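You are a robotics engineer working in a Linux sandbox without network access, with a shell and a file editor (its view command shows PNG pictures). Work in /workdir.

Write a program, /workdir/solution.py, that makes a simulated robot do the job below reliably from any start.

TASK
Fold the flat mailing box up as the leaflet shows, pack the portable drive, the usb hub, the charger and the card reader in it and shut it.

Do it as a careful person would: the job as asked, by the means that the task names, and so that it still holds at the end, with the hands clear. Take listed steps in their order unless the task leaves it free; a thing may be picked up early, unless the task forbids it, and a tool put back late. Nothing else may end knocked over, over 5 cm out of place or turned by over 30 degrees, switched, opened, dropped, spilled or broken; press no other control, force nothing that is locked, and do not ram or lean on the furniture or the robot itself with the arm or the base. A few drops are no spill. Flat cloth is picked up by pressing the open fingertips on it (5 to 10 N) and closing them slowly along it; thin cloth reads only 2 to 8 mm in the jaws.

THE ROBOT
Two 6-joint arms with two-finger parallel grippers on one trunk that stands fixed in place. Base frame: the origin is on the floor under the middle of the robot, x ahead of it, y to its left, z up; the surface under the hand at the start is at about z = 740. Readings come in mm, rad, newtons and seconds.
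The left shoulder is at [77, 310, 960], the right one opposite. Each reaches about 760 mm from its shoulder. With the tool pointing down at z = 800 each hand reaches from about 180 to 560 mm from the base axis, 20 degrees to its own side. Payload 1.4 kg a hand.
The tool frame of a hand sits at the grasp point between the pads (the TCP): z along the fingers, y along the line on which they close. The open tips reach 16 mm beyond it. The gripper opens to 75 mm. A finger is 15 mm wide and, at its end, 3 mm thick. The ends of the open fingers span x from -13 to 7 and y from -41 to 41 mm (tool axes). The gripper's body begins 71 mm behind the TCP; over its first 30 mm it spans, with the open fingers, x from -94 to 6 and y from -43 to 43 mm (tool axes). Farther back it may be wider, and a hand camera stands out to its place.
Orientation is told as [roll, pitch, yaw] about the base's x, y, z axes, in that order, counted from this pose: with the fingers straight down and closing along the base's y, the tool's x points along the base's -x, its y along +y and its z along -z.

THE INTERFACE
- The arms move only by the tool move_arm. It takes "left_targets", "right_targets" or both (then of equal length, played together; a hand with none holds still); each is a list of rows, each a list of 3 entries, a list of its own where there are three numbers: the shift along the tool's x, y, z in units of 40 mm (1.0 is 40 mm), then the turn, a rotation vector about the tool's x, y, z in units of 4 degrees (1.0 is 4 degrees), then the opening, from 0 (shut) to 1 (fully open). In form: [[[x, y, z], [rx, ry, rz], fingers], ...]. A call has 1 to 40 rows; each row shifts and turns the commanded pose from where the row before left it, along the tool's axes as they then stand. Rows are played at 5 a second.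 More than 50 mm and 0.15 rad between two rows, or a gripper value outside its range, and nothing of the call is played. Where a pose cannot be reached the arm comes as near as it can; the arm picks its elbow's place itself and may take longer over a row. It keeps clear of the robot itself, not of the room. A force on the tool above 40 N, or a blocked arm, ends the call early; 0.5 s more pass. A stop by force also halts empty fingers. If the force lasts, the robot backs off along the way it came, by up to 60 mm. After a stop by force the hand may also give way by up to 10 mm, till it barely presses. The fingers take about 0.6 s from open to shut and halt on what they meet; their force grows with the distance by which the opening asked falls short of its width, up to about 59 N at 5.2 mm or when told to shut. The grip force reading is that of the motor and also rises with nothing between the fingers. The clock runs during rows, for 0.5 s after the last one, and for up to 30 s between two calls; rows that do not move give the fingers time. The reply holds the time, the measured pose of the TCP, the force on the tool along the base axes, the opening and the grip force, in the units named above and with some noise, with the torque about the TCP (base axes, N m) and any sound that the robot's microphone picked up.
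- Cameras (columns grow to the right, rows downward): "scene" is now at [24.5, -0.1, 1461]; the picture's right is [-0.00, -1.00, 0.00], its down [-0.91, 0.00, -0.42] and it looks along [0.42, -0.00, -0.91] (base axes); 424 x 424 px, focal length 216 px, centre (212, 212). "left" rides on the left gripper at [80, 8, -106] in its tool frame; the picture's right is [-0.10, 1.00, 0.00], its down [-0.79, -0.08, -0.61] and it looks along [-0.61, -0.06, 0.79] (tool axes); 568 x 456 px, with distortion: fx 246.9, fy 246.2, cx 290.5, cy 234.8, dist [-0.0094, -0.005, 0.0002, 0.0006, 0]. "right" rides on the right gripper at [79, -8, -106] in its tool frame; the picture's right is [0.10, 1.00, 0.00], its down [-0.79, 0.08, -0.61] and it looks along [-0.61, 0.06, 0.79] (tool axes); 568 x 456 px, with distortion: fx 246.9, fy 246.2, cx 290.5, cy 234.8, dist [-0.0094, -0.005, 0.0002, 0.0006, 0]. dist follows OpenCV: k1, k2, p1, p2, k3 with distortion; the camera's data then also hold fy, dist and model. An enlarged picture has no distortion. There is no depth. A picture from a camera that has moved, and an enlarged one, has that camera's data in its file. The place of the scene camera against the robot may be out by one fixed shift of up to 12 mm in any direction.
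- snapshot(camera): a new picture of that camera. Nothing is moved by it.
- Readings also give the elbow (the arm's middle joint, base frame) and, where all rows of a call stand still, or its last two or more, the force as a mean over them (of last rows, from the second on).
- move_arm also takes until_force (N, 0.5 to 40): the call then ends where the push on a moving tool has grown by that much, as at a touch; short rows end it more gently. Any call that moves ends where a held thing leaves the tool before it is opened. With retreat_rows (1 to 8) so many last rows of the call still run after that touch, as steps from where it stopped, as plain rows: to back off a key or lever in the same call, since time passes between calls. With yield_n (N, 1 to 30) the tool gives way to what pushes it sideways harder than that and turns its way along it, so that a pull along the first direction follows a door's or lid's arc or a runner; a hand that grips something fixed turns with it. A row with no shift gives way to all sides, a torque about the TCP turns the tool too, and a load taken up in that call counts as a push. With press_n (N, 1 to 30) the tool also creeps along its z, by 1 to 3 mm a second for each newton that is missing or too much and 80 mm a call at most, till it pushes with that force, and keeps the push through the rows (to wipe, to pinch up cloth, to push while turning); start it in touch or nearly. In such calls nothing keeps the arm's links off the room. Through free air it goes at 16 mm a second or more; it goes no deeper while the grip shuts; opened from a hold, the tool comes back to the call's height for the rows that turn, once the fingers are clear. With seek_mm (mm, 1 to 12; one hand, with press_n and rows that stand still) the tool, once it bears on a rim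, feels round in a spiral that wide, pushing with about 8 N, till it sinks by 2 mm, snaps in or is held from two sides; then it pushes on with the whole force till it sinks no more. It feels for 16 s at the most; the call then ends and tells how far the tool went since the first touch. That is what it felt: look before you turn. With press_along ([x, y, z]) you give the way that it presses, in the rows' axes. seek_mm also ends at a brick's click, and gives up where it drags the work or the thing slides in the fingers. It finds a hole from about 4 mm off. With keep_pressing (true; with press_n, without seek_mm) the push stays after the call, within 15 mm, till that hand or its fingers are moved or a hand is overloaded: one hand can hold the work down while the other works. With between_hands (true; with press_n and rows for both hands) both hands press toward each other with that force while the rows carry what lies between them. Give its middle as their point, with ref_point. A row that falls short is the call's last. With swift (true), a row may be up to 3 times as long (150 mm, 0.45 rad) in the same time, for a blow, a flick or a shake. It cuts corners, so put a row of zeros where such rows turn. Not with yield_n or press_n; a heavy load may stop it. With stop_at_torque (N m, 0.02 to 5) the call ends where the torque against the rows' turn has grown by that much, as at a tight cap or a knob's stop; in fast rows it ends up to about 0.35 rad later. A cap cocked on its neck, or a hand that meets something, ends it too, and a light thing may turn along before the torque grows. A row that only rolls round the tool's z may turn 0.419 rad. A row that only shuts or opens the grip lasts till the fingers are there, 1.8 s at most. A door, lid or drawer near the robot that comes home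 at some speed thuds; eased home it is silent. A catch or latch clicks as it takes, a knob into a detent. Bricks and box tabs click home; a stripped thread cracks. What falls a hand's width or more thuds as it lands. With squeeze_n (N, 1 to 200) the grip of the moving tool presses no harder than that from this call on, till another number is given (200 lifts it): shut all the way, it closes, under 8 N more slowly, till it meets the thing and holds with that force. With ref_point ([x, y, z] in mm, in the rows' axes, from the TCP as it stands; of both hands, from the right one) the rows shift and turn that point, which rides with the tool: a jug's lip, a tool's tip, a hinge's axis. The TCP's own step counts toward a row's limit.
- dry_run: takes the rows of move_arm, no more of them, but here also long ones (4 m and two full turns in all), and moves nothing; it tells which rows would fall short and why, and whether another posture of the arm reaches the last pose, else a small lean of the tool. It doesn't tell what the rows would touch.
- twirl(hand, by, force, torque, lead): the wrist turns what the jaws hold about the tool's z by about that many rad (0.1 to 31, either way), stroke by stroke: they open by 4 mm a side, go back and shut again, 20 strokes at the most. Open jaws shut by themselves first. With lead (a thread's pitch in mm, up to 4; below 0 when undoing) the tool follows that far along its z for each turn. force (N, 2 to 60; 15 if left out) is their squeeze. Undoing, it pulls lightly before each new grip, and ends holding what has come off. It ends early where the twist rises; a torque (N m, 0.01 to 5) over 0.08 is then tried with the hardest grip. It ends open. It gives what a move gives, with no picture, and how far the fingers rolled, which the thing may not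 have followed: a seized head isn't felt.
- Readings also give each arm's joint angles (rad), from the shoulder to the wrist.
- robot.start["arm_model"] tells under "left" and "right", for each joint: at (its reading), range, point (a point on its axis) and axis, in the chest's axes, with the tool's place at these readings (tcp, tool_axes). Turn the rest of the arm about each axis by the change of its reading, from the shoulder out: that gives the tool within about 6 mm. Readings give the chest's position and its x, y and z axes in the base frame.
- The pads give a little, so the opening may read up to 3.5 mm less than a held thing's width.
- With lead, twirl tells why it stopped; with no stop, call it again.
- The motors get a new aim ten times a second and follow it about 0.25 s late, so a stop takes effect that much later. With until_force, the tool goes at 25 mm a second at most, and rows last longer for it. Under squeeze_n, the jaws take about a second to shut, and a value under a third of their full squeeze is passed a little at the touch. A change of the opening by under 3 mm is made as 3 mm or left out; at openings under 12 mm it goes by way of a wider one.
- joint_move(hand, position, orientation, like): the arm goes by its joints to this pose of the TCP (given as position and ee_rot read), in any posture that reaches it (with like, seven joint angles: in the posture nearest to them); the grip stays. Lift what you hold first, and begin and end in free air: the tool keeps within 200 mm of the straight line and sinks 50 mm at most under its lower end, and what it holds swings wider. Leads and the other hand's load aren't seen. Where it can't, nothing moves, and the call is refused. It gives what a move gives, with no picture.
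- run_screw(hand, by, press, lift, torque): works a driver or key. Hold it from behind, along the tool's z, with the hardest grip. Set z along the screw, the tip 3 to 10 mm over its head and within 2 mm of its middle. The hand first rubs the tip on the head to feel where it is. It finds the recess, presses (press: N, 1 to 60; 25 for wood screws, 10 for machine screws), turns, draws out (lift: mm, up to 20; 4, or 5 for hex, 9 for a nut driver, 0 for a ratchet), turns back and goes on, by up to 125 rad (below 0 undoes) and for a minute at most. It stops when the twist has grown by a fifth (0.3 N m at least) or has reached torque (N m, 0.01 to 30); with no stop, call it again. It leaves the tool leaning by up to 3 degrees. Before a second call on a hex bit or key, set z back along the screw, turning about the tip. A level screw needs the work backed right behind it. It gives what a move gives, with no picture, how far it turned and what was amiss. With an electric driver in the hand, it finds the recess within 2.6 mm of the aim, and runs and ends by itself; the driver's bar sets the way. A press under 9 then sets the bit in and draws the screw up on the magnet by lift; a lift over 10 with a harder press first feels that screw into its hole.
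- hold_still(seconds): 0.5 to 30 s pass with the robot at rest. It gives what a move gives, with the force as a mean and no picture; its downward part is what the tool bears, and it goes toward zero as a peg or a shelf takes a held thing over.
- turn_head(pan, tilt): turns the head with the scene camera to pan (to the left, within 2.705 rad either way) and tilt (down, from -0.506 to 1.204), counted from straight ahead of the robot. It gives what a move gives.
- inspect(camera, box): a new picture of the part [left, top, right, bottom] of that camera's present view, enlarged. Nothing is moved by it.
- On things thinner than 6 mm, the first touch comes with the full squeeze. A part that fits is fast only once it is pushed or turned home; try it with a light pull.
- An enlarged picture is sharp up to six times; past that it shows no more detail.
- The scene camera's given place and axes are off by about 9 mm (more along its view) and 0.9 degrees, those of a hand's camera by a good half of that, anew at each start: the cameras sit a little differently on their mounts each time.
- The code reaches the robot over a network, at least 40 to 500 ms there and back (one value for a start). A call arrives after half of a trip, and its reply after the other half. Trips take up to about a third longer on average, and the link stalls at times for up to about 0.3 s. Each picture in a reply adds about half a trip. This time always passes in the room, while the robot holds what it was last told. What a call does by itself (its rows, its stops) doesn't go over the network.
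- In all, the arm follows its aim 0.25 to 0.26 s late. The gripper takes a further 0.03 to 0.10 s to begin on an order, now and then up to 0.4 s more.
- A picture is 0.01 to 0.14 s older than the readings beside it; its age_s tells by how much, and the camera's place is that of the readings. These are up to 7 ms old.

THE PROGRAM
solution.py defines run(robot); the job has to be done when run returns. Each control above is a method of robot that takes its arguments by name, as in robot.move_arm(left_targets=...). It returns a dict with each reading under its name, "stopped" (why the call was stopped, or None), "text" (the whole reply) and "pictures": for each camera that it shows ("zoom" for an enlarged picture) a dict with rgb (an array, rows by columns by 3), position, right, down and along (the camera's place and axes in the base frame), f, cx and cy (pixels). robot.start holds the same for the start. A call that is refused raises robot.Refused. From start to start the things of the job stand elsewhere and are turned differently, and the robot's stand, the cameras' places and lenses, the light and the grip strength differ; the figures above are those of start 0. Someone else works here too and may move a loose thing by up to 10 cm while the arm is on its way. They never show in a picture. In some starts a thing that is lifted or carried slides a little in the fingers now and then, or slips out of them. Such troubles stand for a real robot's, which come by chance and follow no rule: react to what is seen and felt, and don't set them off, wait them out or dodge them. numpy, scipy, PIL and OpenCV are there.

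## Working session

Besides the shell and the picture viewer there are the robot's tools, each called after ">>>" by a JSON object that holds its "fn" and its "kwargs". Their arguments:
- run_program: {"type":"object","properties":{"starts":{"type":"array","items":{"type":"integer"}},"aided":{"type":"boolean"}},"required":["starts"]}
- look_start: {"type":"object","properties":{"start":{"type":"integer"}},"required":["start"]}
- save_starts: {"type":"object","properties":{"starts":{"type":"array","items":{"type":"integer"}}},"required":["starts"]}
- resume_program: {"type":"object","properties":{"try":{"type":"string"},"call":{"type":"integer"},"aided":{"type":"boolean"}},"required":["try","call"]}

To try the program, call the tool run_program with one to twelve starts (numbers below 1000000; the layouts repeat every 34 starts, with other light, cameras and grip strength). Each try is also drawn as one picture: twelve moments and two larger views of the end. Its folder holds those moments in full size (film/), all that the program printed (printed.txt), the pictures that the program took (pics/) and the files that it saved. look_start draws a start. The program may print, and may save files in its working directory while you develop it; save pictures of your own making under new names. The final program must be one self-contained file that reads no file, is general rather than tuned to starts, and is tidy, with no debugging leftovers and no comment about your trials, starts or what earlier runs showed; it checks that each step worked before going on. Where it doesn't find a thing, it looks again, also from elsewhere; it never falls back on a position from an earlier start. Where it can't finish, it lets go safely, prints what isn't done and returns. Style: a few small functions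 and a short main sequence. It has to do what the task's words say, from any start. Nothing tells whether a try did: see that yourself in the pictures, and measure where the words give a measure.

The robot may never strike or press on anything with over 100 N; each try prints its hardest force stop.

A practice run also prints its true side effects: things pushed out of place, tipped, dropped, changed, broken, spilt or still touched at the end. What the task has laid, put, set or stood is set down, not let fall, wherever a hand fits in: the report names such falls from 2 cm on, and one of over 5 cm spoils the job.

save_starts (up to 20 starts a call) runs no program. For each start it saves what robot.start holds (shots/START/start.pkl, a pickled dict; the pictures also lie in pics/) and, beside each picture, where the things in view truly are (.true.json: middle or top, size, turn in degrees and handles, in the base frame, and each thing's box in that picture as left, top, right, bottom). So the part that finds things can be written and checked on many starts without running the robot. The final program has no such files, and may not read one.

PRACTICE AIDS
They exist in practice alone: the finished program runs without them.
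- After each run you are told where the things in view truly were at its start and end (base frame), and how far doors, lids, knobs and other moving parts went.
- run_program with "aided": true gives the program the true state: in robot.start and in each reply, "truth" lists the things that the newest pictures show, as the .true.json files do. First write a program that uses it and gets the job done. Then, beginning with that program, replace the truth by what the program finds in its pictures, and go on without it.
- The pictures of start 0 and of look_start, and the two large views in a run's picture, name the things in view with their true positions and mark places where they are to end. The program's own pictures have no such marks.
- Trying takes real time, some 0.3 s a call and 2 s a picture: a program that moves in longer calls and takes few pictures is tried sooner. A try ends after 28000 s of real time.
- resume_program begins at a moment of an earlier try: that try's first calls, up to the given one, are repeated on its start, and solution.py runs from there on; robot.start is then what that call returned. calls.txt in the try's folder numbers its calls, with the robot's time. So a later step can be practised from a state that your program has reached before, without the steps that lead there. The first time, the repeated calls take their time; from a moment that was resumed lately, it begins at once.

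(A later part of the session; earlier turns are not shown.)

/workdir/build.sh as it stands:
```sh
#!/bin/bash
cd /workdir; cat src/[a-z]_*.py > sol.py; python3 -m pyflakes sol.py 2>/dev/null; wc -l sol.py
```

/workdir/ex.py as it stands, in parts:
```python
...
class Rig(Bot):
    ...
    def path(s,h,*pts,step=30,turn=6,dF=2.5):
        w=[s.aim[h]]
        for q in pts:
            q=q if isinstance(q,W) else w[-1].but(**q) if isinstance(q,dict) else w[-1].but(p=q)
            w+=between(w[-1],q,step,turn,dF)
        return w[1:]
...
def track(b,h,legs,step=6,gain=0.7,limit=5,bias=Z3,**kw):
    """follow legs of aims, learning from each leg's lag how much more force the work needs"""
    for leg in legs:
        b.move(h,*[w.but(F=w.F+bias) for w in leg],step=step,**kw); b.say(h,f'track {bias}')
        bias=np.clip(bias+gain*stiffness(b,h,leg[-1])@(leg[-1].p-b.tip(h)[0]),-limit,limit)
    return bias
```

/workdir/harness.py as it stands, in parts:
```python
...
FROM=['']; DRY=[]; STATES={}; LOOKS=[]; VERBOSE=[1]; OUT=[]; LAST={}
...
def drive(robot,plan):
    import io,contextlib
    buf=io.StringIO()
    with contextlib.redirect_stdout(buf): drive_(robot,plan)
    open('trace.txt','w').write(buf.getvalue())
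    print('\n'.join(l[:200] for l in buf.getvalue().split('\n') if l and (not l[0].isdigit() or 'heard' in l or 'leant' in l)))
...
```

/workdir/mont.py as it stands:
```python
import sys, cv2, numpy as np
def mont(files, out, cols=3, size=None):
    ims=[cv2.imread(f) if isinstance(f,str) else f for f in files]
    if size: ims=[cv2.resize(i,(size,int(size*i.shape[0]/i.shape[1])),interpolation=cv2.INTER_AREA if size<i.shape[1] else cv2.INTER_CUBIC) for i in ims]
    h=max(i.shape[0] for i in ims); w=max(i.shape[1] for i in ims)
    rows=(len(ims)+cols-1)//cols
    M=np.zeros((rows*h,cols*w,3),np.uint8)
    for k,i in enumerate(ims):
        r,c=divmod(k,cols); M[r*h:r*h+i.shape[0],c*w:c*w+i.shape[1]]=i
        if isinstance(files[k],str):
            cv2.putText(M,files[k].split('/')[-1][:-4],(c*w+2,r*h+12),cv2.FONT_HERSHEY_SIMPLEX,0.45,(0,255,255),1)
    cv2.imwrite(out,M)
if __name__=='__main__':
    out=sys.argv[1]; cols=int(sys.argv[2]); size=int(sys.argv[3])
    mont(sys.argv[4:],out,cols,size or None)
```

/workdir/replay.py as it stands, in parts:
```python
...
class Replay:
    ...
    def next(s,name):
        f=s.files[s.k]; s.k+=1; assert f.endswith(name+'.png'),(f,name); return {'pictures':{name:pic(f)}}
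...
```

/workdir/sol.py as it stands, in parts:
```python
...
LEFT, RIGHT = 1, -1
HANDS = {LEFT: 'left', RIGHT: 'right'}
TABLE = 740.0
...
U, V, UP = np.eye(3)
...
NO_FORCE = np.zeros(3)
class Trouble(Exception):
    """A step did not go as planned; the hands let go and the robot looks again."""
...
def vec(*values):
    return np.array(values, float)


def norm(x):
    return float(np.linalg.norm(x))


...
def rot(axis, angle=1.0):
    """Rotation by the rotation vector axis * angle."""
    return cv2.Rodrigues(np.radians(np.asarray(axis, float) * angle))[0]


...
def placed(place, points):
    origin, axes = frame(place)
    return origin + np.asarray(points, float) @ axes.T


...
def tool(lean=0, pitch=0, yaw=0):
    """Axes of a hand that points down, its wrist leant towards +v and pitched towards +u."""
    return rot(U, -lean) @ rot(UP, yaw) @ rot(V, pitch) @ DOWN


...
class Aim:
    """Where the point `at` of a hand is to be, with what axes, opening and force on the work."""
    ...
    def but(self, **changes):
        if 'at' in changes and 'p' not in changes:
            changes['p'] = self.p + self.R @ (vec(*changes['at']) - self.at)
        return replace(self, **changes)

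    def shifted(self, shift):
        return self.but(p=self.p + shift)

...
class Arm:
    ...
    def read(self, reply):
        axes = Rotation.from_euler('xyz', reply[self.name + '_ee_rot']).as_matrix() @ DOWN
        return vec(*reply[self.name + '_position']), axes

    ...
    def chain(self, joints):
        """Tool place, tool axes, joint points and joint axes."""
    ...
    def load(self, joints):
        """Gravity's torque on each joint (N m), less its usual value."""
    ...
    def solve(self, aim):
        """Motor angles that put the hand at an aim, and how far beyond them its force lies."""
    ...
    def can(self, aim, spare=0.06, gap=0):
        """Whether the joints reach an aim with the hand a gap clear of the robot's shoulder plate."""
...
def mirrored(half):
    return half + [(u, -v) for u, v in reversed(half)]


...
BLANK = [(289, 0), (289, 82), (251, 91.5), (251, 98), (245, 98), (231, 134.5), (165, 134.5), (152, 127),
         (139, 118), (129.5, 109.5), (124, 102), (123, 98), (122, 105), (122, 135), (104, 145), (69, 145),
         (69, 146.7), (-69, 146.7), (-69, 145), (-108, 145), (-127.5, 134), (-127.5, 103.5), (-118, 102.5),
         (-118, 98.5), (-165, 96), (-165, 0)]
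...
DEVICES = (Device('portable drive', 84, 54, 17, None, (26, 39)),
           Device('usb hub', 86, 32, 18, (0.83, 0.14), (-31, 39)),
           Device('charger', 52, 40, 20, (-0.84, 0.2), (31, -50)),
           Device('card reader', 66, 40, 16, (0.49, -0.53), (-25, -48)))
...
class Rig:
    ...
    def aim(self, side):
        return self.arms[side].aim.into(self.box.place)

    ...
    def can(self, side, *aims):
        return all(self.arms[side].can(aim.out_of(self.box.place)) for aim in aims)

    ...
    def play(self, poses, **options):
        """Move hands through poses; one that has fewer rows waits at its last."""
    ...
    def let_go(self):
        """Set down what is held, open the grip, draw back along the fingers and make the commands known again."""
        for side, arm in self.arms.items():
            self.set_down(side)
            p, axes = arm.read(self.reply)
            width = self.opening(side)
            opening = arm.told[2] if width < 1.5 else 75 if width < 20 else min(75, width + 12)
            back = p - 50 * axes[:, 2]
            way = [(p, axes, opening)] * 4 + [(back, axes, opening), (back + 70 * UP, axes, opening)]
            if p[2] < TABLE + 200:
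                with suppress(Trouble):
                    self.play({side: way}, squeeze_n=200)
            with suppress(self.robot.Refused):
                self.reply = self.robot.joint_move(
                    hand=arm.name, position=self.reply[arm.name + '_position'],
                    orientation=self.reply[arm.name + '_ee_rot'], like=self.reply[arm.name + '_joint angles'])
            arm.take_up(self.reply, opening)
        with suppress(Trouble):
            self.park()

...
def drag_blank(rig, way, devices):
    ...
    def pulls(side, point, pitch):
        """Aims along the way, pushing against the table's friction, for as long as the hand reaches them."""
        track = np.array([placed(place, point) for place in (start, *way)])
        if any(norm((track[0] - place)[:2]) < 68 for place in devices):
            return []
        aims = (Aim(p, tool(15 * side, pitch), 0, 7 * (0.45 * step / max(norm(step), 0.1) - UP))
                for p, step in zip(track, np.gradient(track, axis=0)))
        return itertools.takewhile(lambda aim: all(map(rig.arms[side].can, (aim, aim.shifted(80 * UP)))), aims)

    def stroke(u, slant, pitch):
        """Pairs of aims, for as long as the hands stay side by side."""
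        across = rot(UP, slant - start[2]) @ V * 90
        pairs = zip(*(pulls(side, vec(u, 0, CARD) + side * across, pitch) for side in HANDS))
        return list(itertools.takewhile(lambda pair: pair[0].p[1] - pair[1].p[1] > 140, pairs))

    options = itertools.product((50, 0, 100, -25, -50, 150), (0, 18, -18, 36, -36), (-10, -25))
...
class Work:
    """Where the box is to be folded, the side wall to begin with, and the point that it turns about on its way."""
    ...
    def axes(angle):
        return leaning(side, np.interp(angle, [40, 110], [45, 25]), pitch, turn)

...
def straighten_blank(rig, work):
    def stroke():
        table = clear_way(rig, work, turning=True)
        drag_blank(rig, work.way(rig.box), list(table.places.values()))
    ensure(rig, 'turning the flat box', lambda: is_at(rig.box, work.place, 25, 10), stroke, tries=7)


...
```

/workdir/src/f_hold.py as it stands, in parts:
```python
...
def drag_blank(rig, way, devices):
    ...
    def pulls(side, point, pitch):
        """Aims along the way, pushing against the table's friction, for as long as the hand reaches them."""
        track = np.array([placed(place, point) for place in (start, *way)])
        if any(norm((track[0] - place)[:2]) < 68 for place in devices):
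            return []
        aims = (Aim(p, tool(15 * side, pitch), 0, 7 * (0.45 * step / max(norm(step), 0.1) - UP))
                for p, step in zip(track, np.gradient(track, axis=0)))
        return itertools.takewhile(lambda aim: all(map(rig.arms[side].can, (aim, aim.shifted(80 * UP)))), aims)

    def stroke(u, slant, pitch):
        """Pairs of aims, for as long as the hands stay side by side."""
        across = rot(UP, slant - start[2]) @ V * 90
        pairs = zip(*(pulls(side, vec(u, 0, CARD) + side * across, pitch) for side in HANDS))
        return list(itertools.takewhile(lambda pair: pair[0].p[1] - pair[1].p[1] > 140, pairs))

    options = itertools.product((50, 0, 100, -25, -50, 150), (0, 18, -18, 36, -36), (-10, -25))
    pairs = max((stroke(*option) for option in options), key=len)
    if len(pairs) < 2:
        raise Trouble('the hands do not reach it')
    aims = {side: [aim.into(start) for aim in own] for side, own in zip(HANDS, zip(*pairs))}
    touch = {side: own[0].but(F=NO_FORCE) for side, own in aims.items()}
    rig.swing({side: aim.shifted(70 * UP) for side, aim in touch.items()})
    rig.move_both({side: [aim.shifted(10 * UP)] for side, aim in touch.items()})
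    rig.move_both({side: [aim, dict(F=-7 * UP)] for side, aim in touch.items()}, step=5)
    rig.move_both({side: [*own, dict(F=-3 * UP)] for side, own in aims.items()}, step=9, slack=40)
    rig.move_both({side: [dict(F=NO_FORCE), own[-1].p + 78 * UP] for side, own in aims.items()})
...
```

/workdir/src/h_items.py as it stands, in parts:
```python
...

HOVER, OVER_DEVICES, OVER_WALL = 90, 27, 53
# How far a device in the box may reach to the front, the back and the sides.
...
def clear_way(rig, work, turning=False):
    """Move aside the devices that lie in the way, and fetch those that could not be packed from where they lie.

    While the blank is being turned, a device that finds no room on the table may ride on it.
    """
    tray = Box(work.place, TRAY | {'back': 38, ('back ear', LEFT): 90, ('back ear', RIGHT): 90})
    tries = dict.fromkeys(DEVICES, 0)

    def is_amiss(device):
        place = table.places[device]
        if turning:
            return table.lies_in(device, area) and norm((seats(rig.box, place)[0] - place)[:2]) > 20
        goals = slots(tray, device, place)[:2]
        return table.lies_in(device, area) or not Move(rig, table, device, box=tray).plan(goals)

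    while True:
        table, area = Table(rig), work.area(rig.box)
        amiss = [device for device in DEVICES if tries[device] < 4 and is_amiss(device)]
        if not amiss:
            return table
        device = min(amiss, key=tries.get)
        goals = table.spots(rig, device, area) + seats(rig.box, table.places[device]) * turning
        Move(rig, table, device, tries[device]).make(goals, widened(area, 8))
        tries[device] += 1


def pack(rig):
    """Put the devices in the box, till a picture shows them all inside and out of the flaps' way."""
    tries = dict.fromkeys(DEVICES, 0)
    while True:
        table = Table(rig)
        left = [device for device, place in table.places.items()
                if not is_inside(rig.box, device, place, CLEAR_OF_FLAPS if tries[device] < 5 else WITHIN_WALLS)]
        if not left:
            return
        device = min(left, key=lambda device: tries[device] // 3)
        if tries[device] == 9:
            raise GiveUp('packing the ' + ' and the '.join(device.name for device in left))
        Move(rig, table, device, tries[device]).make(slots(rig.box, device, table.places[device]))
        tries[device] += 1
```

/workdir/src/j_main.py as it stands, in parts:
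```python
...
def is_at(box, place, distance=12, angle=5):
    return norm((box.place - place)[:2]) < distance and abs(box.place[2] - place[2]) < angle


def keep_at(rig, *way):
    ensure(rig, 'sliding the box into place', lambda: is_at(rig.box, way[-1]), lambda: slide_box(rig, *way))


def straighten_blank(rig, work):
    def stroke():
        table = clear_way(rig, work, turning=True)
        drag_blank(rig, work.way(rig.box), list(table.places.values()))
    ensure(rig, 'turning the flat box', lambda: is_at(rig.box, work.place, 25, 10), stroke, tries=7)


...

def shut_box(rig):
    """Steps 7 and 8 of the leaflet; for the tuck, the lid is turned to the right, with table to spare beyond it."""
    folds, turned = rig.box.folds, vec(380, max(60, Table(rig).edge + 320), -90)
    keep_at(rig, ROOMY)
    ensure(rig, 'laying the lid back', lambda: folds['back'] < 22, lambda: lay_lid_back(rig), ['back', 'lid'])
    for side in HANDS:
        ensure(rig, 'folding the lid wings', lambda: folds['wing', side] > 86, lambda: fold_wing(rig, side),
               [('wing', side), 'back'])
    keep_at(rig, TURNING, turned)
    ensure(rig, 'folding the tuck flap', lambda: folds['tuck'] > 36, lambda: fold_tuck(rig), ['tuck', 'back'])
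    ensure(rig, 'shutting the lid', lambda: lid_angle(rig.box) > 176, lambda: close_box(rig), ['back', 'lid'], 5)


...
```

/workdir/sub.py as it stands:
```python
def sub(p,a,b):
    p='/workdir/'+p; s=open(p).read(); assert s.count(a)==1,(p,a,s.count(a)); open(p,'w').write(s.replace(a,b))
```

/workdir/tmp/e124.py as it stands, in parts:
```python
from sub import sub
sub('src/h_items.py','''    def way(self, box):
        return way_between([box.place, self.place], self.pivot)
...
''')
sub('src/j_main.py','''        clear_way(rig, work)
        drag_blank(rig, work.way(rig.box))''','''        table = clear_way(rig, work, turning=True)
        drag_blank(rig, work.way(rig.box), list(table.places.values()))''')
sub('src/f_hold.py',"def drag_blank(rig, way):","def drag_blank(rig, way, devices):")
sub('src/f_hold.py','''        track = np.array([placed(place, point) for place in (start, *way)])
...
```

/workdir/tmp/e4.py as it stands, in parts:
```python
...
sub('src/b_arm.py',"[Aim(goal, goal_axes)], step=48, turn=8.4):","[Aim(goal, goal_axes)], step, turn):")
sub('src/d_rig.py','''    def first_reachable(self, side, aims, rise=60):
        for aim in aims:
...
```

```bash
cd /workdir; grep -n -B1 -A6 "^BLANK" src/*.py; grep -n -A4 "def mirrored" src/*.py
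cat > tmp/e1.py <<'EOF'
from sub import sub
sub('src/h_items.py',"HOVER, OVER_DEVICES, OVER_WALL = 90, 27, 53","HOVER, OVER_DEVICES, OVER_WALL = 90, 27, 61")
s=open('src/h_items.py').read(); i=s.index('def pack(rig):'); pack=s[i:].rstrip()+'\n'; open('src/h_items.py','w').write(s[:i])
pack=pack.replace('def pack(rig):','def pack(rig):').replace("""    tries = dict.fromkeys(DEVICES, 0)
    while True:
        table""","""    tries, place = dict.fromkeys(DEVICES, 0), rig.box.place.copy()
    while True:
        if not is_at(rig.box, place, 35, 15):
            keep_at(rig, place)
        table""")
sub('src/j_main.py',"def shut_box(rig):",pack+"\n\ndef shut_box(rig):")
sub('src/j_main.py',"stroke, tries=7)","stroke, tries=14)")
sub('src/f_hold.py',"""        if any(norm((track[0] - place)[:2]) < 68 for place in devices):
            return []
        aims = (Aim(p, tool(15 * side, pitch), 0, 7 * (0.45 * step""","""        inside = cv2.pointPolygonTest(np.float32(mirrored(BLANK)), point[:2].tolist(), True)
        if inside < 14 or any(norm((track[0] - place)[:2]) < 68 for place in devices):
            return []
        aims = (Aim(p, tool(15 * side, pitch), 0, 7 * (0.65 * step""")
sub('src/f_hold.py',"""    def stroke(u, slant, pitch):
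        \"\"\"Pairs of aims, for as long as the hands stay side by side.\"\"\"
        across = rot(UP, slant - start[2]) @ V * 90
""","""    def stroke(spread, u, slant, pitch):
        \"\"\"Pairs of aims, for as long as the hands stay side by side.\"\"\"
        across = rot(UP, slant - start[2]) @ V * spread
""")
sub('src/f_hold.py',"""    options = itertools.product((50, 0, 100, -25, -50, 150), (0, 18, -18, 36, -36), (-10, -25))
    pairs = max((stroke(*option) for option in options), key=len)
""","""    # The farther apart the fingers are, the less they slip as the blank turns.
    options = itertools.product((170, 130, 90), (50, 0, 100, -25, -50, 150), (0, 18, -18, 36, -36), (-10, -25))
    _, pairs = max(((option[0], stroke(*option)) for option in options), key=lambda found: found[0] * len(found[1]))
""")
EOF
PYTHONPATH=/workdir python3 tmp/e1.py; ./build.sh; cat tmp/turnmock.py
```

```text
src/c_see.py-171-# The left half of the flat blank's outline.
src/c_see.py:172:BLANK = [(289, 0), (289, 82), (251, 91.5), (251, 98), (245, 98), (231, 134.5), (165, 134.5), (152, 127),
src/c_see.py-173-         (139, 118), (129.5, 109.5), (124, 102), (123, 98), (122, 105), (122, 135), (104, 145), (69, 145),
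src/c_see.py-174-         (69, 146.7), (-69, 146.7), (-69, 145), (-108, 145), (-127.5, 134), (-127.5, 103.5), (-118, 102.5),
src/c_see.py-175-         (-118, 98.5), (-165, 96), (-165, 0)]
src/c_see.py-176-# Corners of the cut edges that show as dark lines on a panel that stands.
src/c_see.py-177-CUT_EDGES = {'side': (1, 2), 'front ear': (2, 3, 4), 'back ear': (2, 3, 4), 'wing': (2, 3, 4, 5, 6, 7)}
src/c_see.py-178-
src/c_see.py:140:def mirrored(half):
src/c_see.py-141-    return half + [(u, -v) for u, v in reversed(half)]
src/c_see.py-142-
src/c_see.py-143-
src/c_see.py-144-def make_panels():
1970 sol.py
"""offline mock of the turning stage on the saved tables"""
import sys; sys.path.insert(0,'/workdir')
import os; os.chdir('/workdir')
from reach import *
import time, copy
from mont import mont
ims=[]
for n in (32,33):
    T0,work,box,arms=pickle.load(open(f'runs/122_start{n}/table.pkl','rb'))
    box.place[2]=(box.place[2]+180)%360-180
    rig=make(list(CAL)[0],box.place); 
    for s in HANDS: rig.arms[s].errors=arms[s].errors
    places=dict(T0.places)
    def blank(place): return widened(grid_mask(placed(place,[(u,v,0) for u,v in mirrored(BLANK)])),4)
    ground=T0.bare|widened(blank(box.place),8)|widened(sum(T0.hidden.values()),4); ground&=(GRID[...,1]>=T0.edge)&(GRID[...,0]>180)&(T0.clutter==0)
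    def init(t,rig):
        t.places=dict(places); t.edge=T0.edge; t.clutter=T0.clutter
        t.hidden={d:widened(d.mask(p),12) for d,p in places.items()}
        t.bare=ground&~blank(rig.box.place)&~widened(sum(d.mask(p) for d,p in places.items()),4)
    Table.__init__=init
    Rig.look=lambda rig,*a:rig.park()
    Move.look_closely=lambda m,*a:m.start
    def carry(m,side,grip,goal): print('   carry',m.device.name,side,m.start,'->',goal); places[m.device]=goal
    def draw(m,area):
        side = LEFT if m.start[1] > m.box.place[1] else RIGHT
        goal=m.handier_place(side,area); ok=next(m.ways_to_draw(goal,(side,-side)),None); print('   DRAW',m.device.name,m.start,goal,bool(ok))
        if ok: places[m.device]=goal
    Move.carry=carry; Move.draw=draw
    _drag=drag_blank
    def drag(rig,way,devs):
        a=rig.box.place.copy(); on=[d for d,p in places.items() if blank(a)[tuple(np.int32((p[:2]-GRID[0,0,:2])/CELL))]]
        show(); _drag(rig,way,devs); b=rig.box.place; print('   drag',a,b)
        for d in on: places[d]=vec(*placed(b,seen_from(a,frame(places[d])[0]))[:2],places[d][2]+b[2]-a[2])
    sol.drag_blank=drag
    def show():
        t=Table(rig); area=work.area(rig.box)
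        im=np.zeros(area.shape+(3,),np.uint8); im[t.bare]=(0,130,0); im[t.clutter>0]=(200,0,200); im[area]=im[area]//2+80
        for d,p in t.places.items(): im[d.mask(p)]=(0,0,255)
        ims.append(cv2.resize(np.ascontiguousarray(im[20:190,40:][::-1,::-1]),None,fx=1.5,fy=1.5,interpolation=cv2.INTER_NEAREST))
    t=time.time(); work=choose_work(rig); print(n,work,rig.box.place,round(time.time()-t,1))
    straighten_blank(rig,work); print('turned',round(time.time()-t,1)); clear_way(rig,work); show(); print('cleared',round(time.time()-t,1))
mont(ims,'tmp/m.png',4)
```

```bash
cd /workdir; timeout 200 python3 tmp/turnmock.py 2>&1 | tail -40; cat > solution.py <<'EOF'
import sys; sys.path.insert(0,'/workdir')
from harness import *
FROM[0]='123_start32'
def plan(rig):
    work=Work(vec(371,0,0),1,0)
    straighten_blank(rig,work)
    print('TURNED',rig.box.place)
def run(robot): drive(robot,plan)
EOF
```

```text
32 Work(place=array([371.,   0.,   0.]), first=1, pivot=0) [ 426.   27. -188.] 0.6
   carry charger 1 [ 300. -160.    8.] -> [360. 254.  88.]
   carry card reader -1 [ 410. -200.   44.] -> [523. -57.  44.]
   drag [ 426.   27. -188.] [ 403.   16. -107.]
   drag [ 403.   16. -107.] [360.   3. -18.]
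   drag [360.   3. -18.] [371.   0.   0.]
turned 9.2
   DRAW usb hub [577. 232.  84.] [457. 232.  84.] True
   carry card reader 1 [263.  70. 232.] -> [312. 326. 232.]
cleared 13.1
33 Work(place=array([371., -75.,   0.]), first=-1, pivot=0) [479. -93. -68.] 0.1
   carry usb hub 1 [294. 112.  77.] -> [264. 146.  77.]
   carry charger -1 [ 212. -164.  133.] -> [324. 146. 133.]
   carry card reader 1 [ 298. -165.   -2.] -> [408. 158.  38.]
   drag [479. -93. -68.] [371. -75.   0.]
turned 2.5
cleared 4.0
```

>>> {"fn": "resume_program", "kwargs": {"try": "123_start32", "call": 207, "aided": true}}

```text
start 32: the program ran to its end; ended at 678 s after 195 calls; force stops 0; side effects: none; picture: runs/124_start32/film.png
truly, at the start (base frame, mm): flat mailing box middle [430.0, 22.0, 741.0], turned 82.0 degrees; portable drive middle [279.0, 240.0, 748.0], turned -138.0 degrees; flat mailing box inside top [429.0, 22.0, 743.0], turned 82.0 degrees; usb hub middle [582.0, 224.0, 749.0], turned 174.0 degrees; charger middle [305.0, -166.0, 750.0], turned -79.0 degrees; card reader middle [415.0, -206.0, 748.0], turned 133.0 degrees; flat mailing box right back ear middle [355.0, 158.0, 741.0], turned to 0.0 degrees (shut 90.0, open 0.0); flat mailing box right lid wing middle [263.0, 161.0, 741.0], turned to 0.0 degrees (shut 90.0, open 0.0); flat mailing box right side middle [448.0, 145.0, 741.0], turned to 0.0 degrees (shut 90.0, open 0.0); flat mailing box back wall middle [337.0, 35.0, 741.0], turned to -0.0 degrees (shut 90.0, open 0.0); flat mailing box left back ear middle [320.0, -88.0, 741.0], turned to 0.0 degrees (shut 90.0, open 0.0); flat mailing box lid middle [249.0, 48.0, 741.0], turned to -0.0 degrees (shut 90.0, open 0.0);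 flat mailing box left lid wing middle [230.0, -64.0, 741.0], turned to 0.0 degrees (shut 90.0, open 0.0); flat mailing box left side middle [413.0, -101.0, 741.0], turned to 0.0 degrees (shut 90.0, open 0.0); flat mailing box right front ear middle [544.0, 131.0, 741.0], turned to -0.0 degrees (shut 90.0, open 0.0); purple cloth middle [446.0, 396.0, 760.0], its own corners [[392.0, 322.0, 742.0], [460.0, 369.0, 741.0], [571.0, 391.0, 741.0], [341.0, 477.0, 741.0]], 31% lying open
truly, at the end (base frame, mm): flat mailing box middle [410.0, 20.0, 742.0], turned 150.0 degrees; portable drive middle [279.0, 240.0, 748.0], turned -138.0 degrees; flat mailing box inside top [409.0, 19.0, 743.0], turned 150.0 degrees; usb hub middle [582.0, 224.0, 749.0], turned 174.0 degrees; charger middle [363.0, 253.0, 750.0], turned -2.0 degrees; card reader middle [526.0, 75.0, 751.0], turned -156.0 degrees; air bulb middle [245.0, 485.0, 784.0], turned -90.0 degrees; key brush middle [245.0, 545.0, 781.0], turned -90.0 degrees; flat mailing box lid flap middle [277.0, -212.0, 742.0], turned to -0.0 degrees (shut 90.0, open 0.0); purple cloth middle [446.0, 396.0, 760.0], its own corners [[392.0, 322.0, 742.0], [460.0, 369.0, 741.0], [571.0, 391.0, 741.0], [341.0, 477.0, 741.0]], 31% lying open; lens pen middle [245.0, 605.0, 773.0], turned -90.0 degrees; flat mailing box left lid wing middle [416.0, -198.0, 742.0], turned to 0.1 degrees (shut 90.0, open 0.0); flat mailing box right front ear middle [350.0, 166.0, 742.0], turned to 0.2 degrees (shut 90.0, open 0.0); flat mailing box lid middle [319.0, -139.0, 742.0], turned to -0.0 degrees (shut 90.0, open 0.0); supply tester middle [170.0, -660.0, 751.0], turned -176.0 degrees; flat mailing box right lid wing middle [218.0, -85.0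, 742.0], turned to 0.0 degrees (shut 90.0, open 0.0)
truly, parts that move: flat mailing box right back ear turns from 90 (shut) to 0 (open) degrees: 0 at the start, 0 to 0.2 on the way, 0.2 at the end; flat mailing box right lid wing turns from 90 (shut) to 0 (open) degrees: 0 at the start, 0 to 0 on the way, 0 at the end; flat mailing box right side turns from 90 (shut) to 0 (open) degrees: 0 at the start, -0.1 to 0 on the way, 0 at the end; flat mailing box back wall turns from 90 (shut) to 0 (open) degrees: -0 at the start, -0 to -0 on the way, -0 at the end; flat mailing box left back ear turns from 90 (shut) to 0 (open) degrees: 0 at the start, 0 to 0.2 on the way, 0.2 at the end; flat mailing box lid turns from 90 (shut) to 0 (open) degrees: -0 at the start, -0 to -0 on the way, -0 at the end; flat mailing box left lid wing turns from 90 (shut) to 0 (open) degrees: 0 at the start, 0 to 0.1 on the way, 0.1 at the end; flat mailing box left side turns from 90 (shut) to 0 (open) degrees: 0 at the start, 0 to 0 on the way, -0 at the end
state from /workdir/runs/123_start32/rigs.pkl 332.8
   TROUBLE in play: a pose was out of reach
turning the flat box: a pose was out of reach
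   TROUBLE in play: a pose was out of reach
   TROUBLE in play: a pose was out of reach
turning the flat box: a pose was out of reach
   TROUBLE in play: a pose was out of reach
   TROUBLE in play: a pose was out of reach
turning the flat box: a pose was out of reach
   TROUBLE in play: a pose was out of reach
   TROUBLE in play: a pose was out of reach
turning the flat box: a pose was out of reach
   TROUBLE in play: a pose was out of reach
   TROUBLE in play: a pose was out of reach
turning the flat box: a pose was out of reach
   TROUBLE in play: a pose was out of reach
   TROUBLE in play: a pose was out of reach
turning the flat box: a pose was out of reach
   TROUBLE in play: a pose was out of reach
   TROUBLE in play: a pose was out of reach
turning the flat box: a pose was out of reach
   TROUBLE in play: a pose was out of reach
   TROUBLE in play: a pose was out of reach
turning the flat box: a pose was out of reach
   TROUBLE in play: a pose was out of reach
   TROUBLE in play: a pose was out of reach
turning the flat box: a pose was out of reach
   TROUBLE in play: a pose was out of reach
   TROUBLE in play: a pose was out of reach
turning the flat box: a pose was out of reach
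   TROUBLE in play: a pose was out of reach
   TROUBLE in play: a pose was out of reach
turning the flat box: a pose was out of reach
   TROUBLE in play: a pose was out of reach
   TROUBLE in play: a pose was out of reach
turning the flat box: a pose was out of reach
   TROUBLE in play: a pose was out of reach
   TROUBLE in play: a pose was out of reach
turning the flat box: a pose was out of reach
   TROUBLE in play: a pose was out of reach
ENDED GiveUp('turning the flat box') [('plan', 6), ('straighten_blank', 1899), ('ensure', 1884)]
end t=677 calls=195 real=561 cpu=39
```

```bash
cd /workdir; cut -c1-420 runs/124_start32/trace.txt | head -50
```

```text
state from /workdir/runs/123_start32/rigs.pkl 332.8
2 HOVER portable drive q0.75 [272.5 245.  132. ] d[0.5 0.  0. ] err[-2 -1  0]
3 HOVER usb hub q0.51 [577.  230.5  82.5] d[ 0.  -0.5 -1.5] err[-1  0 -1]
4 HOVER charger q0.38 [358.5 259.   89.2] d[-1. -1.  0.] err[0 0 1]
5 HOVER card reader q0.76 [522.5 -62.   44.2] d[-1.   0.5 -0.8] err[ 1  0 -1]
6 drag_blank:1096 @431,21,172 dri:279,240,8,y-138 hub:582,224,9,y174 cha:363,253,10,y-2 rea:526,-68,11,y135 
7 drag_blank:1097 l[-86 -117 12] lag[0 3 1] F[2 -1 0] r[36 116 11] lag[-1 -1 2] F[-1 0 1]  
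8 drag_blank:1098 l[-85 -118 2] lag[-1 3 1] F[-2 0 10] r[38 117 2] lag[-2 -2 0] F[-1 0 10]  
10 drag_blank:1099 l[123 -91 4] lag[-2 3 -2] F[-1 0 6] r[-90 66 4] lag[4 3 -1] F[1 1 3] @409,20,-120 rea:526,75,11,y-155 
11 drag_blank:1100 l[121 -89 82] lag[0 1 -1] F[0 0 -2] r[-86 70 81] lag[1 -1 0] F[1 0 -2]  
13 t361 LOOK q0.85 [ 404.6   27.4 -119.6] true-[ 4.4 -7.4 -0.4]  0.2s
15 HOVER portable drive q0.76 [272.5 245.  132. ] d[0.5 0.  0. ] err[-2 -2  0]
16 HOVER usb hub q0.51 [577.  230.5  82.5] d[ 0.  -0.5 -1.5] err[-1 -1 -2]
17 HOVER charger q0.39 [357.5 259.5  85.5] d[-2.5 -0.5 -4.5] err[-1 -1 -3]
18 HOVER card reader q0.75 [523.   82.  113.2] d[ 0.5  0.  -3. ] err[ 1  0 -2]
20 drag_blank:1097 l[-70 -35 13] lag[3 1 0] F[1 0 0] r[267 35 10] lag[-1 -1 2] F[0 0 2]  
   TROUBLE in play: a pose was out of reach
21 drag_blank:1098 l[-69 -37 3] lag[3 3 0] F[-1 0 10] r[269 33 4] lag[0 0 0] F[1 1 11]   right hand out of reach, approached as far as the arm can: row 5 (row 5: the arm would meet the robot's body; short by 4.0 mm and 0.017 rad)
turning the flat box: a pose was out of reach
22 let_go:746 l[-77 -55 114] lag[10 21 -111] F[0 1 -1]  
   TROUBLE in play: a pose was out of reach
24 let_go:746 r[269 33 4] lag[0 0 0] F[1 2 10]   right hand out of reach, approached as far as the arm can: row 5 (row 5: the arm would meet the robot's body; short by 22.0 mm and 0.0 rad)
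27 t386 LOOK q0.85 [ 404.8   27.1 -119.6] true-[ 4.2 -7.1 -0.4]  0.1s
29 HOVER portable drive q0.75 [272.5 245.  132. ] d[0.5 0.  0. ] err[-2 -2  0]
30 HOVER usb hub q0.51 [577.  230.5  82.5] d[ 0.  -0.5 -1.5] err[-1 -1 -2]
31 HOVER charger q0.38 [358.5 259.   89.2] d[-1. -1.  0.] err[ 0 -1  1]
32 HOVER card reader q0.75 [523.   82.  113.2] d[ 0.5  0.  -3. ] err[ 1  0 -2]
34 drag_blank:1097 l[-68 -36 13] lag[1 2 0] F[0 -1 1] r[268 32 10] lag[-1 2 3] F[0 0 0]  
   TROUBLE in play: a pose was out of reach
35 drag_blank:1098 l[-69 -37 2] lag[2 3 0] F[0 -2 8] r[269 31 4] lag[0 0 0] F[2 0 13]   right hand out of reach, approached as far as the arm can: row 5 (row 5: the arm would meet the robot's body; short by 6.0 mm and 0.017 rad)
turning the flat box: a pose was out of reach
36 let_go:746 l[-76 -56 114] lag[9 22 -112] F[0 0 0]  
   TROUBLE in play: a pose was out of reach
38 let_go:746 r[269 31 4] lag[0 0 0] F[1 1 15]   right hand out of reach, approached as far as the arm can: row 5 (row 5: the arm would meet the robot's body; short by 25.0 mm and 0.0 rad)
41 t410 LOOK q0.85 [ 404.8   27.4 -119.6] true-[ 4.2 -7.4 -0.4]  0.1s
43 HOVER portable drive q0.75 [272.5 245.  132. ] d[0.5 0.  0. ] err[-2 -2  0]
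44 HOVER usb hub q0.51 [577.  230.5  82.5] d[ 0.  -0.5 -1.5] err[-1 -1 -2]
45 HOVER charger q0.38 [358.5 259.5  87. ] d[-1.  -0.5 -3. ] err[ 0 -1 -1]
46 HOVER card reader q0.74 [523.   82.  114.8] d[ 0.   0.  -0.8] err[ 1  0 -1]
48 drag_blank:1097 l[-70 -36 12] lag[3 2 1] F[0 -1 0] r[269 32 10] lag[-2 2 2] F[0 0 1]  
   TROUBLE in play: a pose was out of reach
49 drag_blank:1098 l[-70 -37 2] lag[3 2 0] F[-1 1 10] r[271 30 4] lag[0 0 0] F[2 -1 15]   right hand out of reach, approached as far as the arm can: row 5 (row 5: the arm would meet the robot's body; short by 6.0 mm and 0.017 rad)
turning the flat box: a pose was out of reach
50 let_go:746 l[-77 -55 113] lag[10 21 -111] F[0 0 -1]  
   TROUBLE in play: a pose was out of reach
52 let_go:746 r[271 30 4] lag[0 0 0] F[2 0 13]   right hand out of reach, approached as far as the arm can: row 5 (row 5: the arm would meet the robot's body; short by 25.0 mm and 0.0 rad)
55 t434 LOOK q0.85 [ 405.1   27.4 -119.7] true-[ 3.9 -7.4 -0.3]  0.1s
57 HOVER portable drive q0.76 [272.5 245.  132. ] d[0.5 0.  0. ] err[-3 -2  0]
58 HOVER usb hub q0.51 [576.5 231.   82.5] d[-1.   0.   1.5] err[-2  0 -2]
59 HOVER charger q0.38 [358.5 259.   89.2] d[-1. -1.  0.] err[-1 -1  1]
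```

```bash
cd /workdir; cat > tmp/e2.py <<'EOF'
from sub import sub
sub('src/f_hold.py',"""        return list(itertools.takewhile(lambda pair: pair[0].p[1] - pair[1].p[1] > 140, pairs))
""","""        return spread, list(itertools.takewhile(lambda pair: pair[0].p[1] - pair[1].p[1] > 140, pairs))

    def clears_body(side, own):
        first, last = (aim.but(p=aim.p + 75 * UP, F=NO_FORCE) for aim in (own[0], own[-1]))
        return rig.clears_body(side, [first, own[0].but(F=-7 * UP), *own[::len(own) // 8 + 1], own[-1], last])
""")
sub('src/f_hold.py',"""    _, pairs = max(((option[0], stroke(*option)) for option in options), key=lambda found: found[0] * len(found[1]))
    if len(pairs) < 2:
        raise Trouble('the hands do not reach it')
""","""    strokes = sorted(itertools.starmap(stroke, options), key=lambda found: -found[0] * len(found[1]))
    pairs = next((pairs for _, pairs in strokes if len(pairs) > 1 and all(map(clears_body, HANDS, zip(*pairs)))), None)
    if not pairs:
        raise Trouble('the hands do not reach it')
""")
sub('src/d_rig.py',"""            back = p - 50 * axes[:, 2]
            way = [(p, axes, opening)] * 4 + [(back, axes, opening), (back + 70 * UP, axes, opening)]
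            if p[2] < TABLE + 200:
                with suppress(Trouble):
                    self.play({side: way}, squeeze_n=200)
""","""            if p[2] < TABLE + 200:
                with suppress(Trouble):
                    self.play({side: [(p - back * axes[:, 2], axes, opening) for back in (0, 0, 0, 0, 50)]},
                              squeeze_n=200)
                with suppress(Trouble):
                    self.play({side: [(arm.told[0] + 70 * UP, axes, opening)]})
""")
EOF
PYTHONPATH=/workdir python3 tmp/e2.py; ./build.sh; timeout 200 python3 tmp/turnmock.py 2>&1 | tail -40; awk 'length>120' sol.py; grep -n "dry_run" -A6 fake*.py reach.py | head -30
```

```text
1976 sol.py
32 Work(place=array([371.,   0.,   0.]), first=1, pivot=0) [ 426.   27. -188.] 0.7
   carry charger 1 [ 300. -160.    8.] -> [360. 254.  88.]
   carry card reader -1 [ 410. -200.   44.] -> [523. -57.  44.]
   drag [ 426.   27. -188.] [ 403.   16. -107.]
   drag [ 403.   16. -107.] [360.   3. -18.]
   drag [360.   3. -18.] [371.   0.   0.]
turned 7.9
   DRAW usb hub [577. 232.  84.] [457. 232.  84.] True
   carry card reader 1 [263.  70. 232.] -> [312. 326. 232.]
cleared 10.8
33 Work(place=array([371., -75.,   0.]), first=-1, pivot=0) [479. -93. -68.] 0.1
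   carry usb hub 1 [294. 112.  77.] -> [264. 146.  77.]
   carry charger -1 [ 212. -164.  133.] -> [324. 146. 133.]
   carry card reader 1 [ 298. -165.   -2.] -> [408. 158.  38.]
   drag [479. -93. -68.] [371. -75.   0.]
turned 2.1
cleared 3.0
reach.py:15:    def dry_run(s,**k): return dict(text='')
reach.py-16-def play(rig,poses,**o):
reach.py-17-    for side,own in poses.items(): rig.arms[side].told=own[-1]
reach.py-18-    if o.get('squeeze_n')==12: rig.clicks=2
reach.py-19-Rig.play=play; Rig.tip=lambda rig,side: rig.aim(side).p; Rig.opening=lambda rig,side:3
reach.py-20-def make(cal,place,folds={}):
reach.py-21-    rig=Rig(R()); rig.box=Box(place,folds)
```

```bash
cd /workdir; cat > tmp/c1.py <<'EOF'
import sys; sys.path.insert(0,'/workdir')
from sol import *
import pickle
S=pickle.load(open('runs/124_start32/rigs.pkl','rb')); st=S[sorted(S)[0]]
print(sorted(S)[:3], st['box'].place)
arm=st['arms'][RIGHT]
p=placed(st['box'].place,vec(267,35,2)); print(p)
for pitch in (-10,-25):
    a=Aim(p,tool(-15,pitch),0,-7*UP)
    print(pitch,[ (g,arm.can(a,0,g)) for g in (0,15,30,45,60,80)], np.round(arm.solve(a)[0],2), arm.chain(arm.solve(a)[0])[2].round())
EOF
python3 tmp/c1.py; grep -n "move_arm" runs/124_start32/calls.txt | tail -5 | cut -c1-200
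```

```text
[361.4, 385.7, 410.0] [ 404.55740368   27.36700982 -119.58571429]
[ 303.16944532 -222.10138878  742.        ]
-10 [(0, True), (15, False), (30, False), (45, False), (60, False), (80, False)] [ 0.11  0.29  2.55 -0.    0.23 -0.11] [[  60. -300.  960.]
 [  80. -298.  960.]
 [ 154. -290. 1213.]
 [ 283. -275.  997.]
 [ 305. -273.  926.]
 [ 305. -273.  926.]]
-25 [(0, False), (15, False), (30, False), (45, False), (60, False), (80, False)] [ 0.14  0.16  2.83 -0.43  0.17 -0.2 ] [[  60. -300.  960.]
 [  80. -297.  960.]
 [ 122. -291. 1221.]
 [ 216. -277.  987.]
 [ 256. -271.  925.]
 [ 256. -271.  925.]]
395:395 664.3 s move_arm
396:396 666.3 s move_arm
397:397 668.8 s move_arm
399:399 671.9 s move_arm
401:401 677.4 s move_arm
```

```bash
cd /workdir; cat > tmp/e3.py <<'EOF'
from sub import sub
sub('src/f_hold.py',"""        return itertools.takewhile(lambda aim: all(map(rig.arms[side].can, (aim, aim.shifted(80 * UP)))), aims)
""","""        arm = rig.arms[side]
        return itertools.takewhile(lambda aim: arm.can(aim, gap=20) and arm.can(aim.shifted(80 * UP), gap=20), aims)
""")
EOF
PYTHONPATH=/workdir python3 tmp/e3.py; ./build.sh; timeout 200 python3 tmp/turnmock.py 2>&1 | tail -40; awk 'length>120' sol.py; cp sol.py solution.py; cp sol.py tmp/versions/v125.py
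```

```text
1977 sol.py
32 Work(place=array([371.,   0.,   0.]), first=1, pivot=0) [ 426.   27. -188.] 0.4
   carry charger 1 [ 300. -160.    8.] -> [360. 254.  88.]
   carry card reader -1 [ 410. -200.   44.] -> [523. -57.  44.]
   drag [ 426.   27. -188.] [ 405.   17. -116.]
   drag [ 405.   17. -116.] [388.   8. -58.]
   drag [388.   8. -58.] [371.   0.   0.]
turned 6.9
   DRAW usb hub [577. 232.  84.] [457. 232.  84.] True
   carry card reader 1 [263.  70. 232.] -> [312. 326. 232.]
cleared 9.7
33 Work(place=array([371., -75.,   0.]), first=-1, pivot=0) [479. -93. -68.] 0.1
   carry usb hub 1 [294. 112.  77.] -> [264. 146.  77.]
   carry charger -1 [ 212. -164.  133.] -> [324. 146. 133.]
   carry card reader 1 [ 298. -165.   -2.] -> [408. 158.  38.]
   drag [479. -93. -68.] [360. -78. -13.]
   drag [360. -78. -13.] [371. -75.   0.]
turned 2.3
cleared 3.3
```

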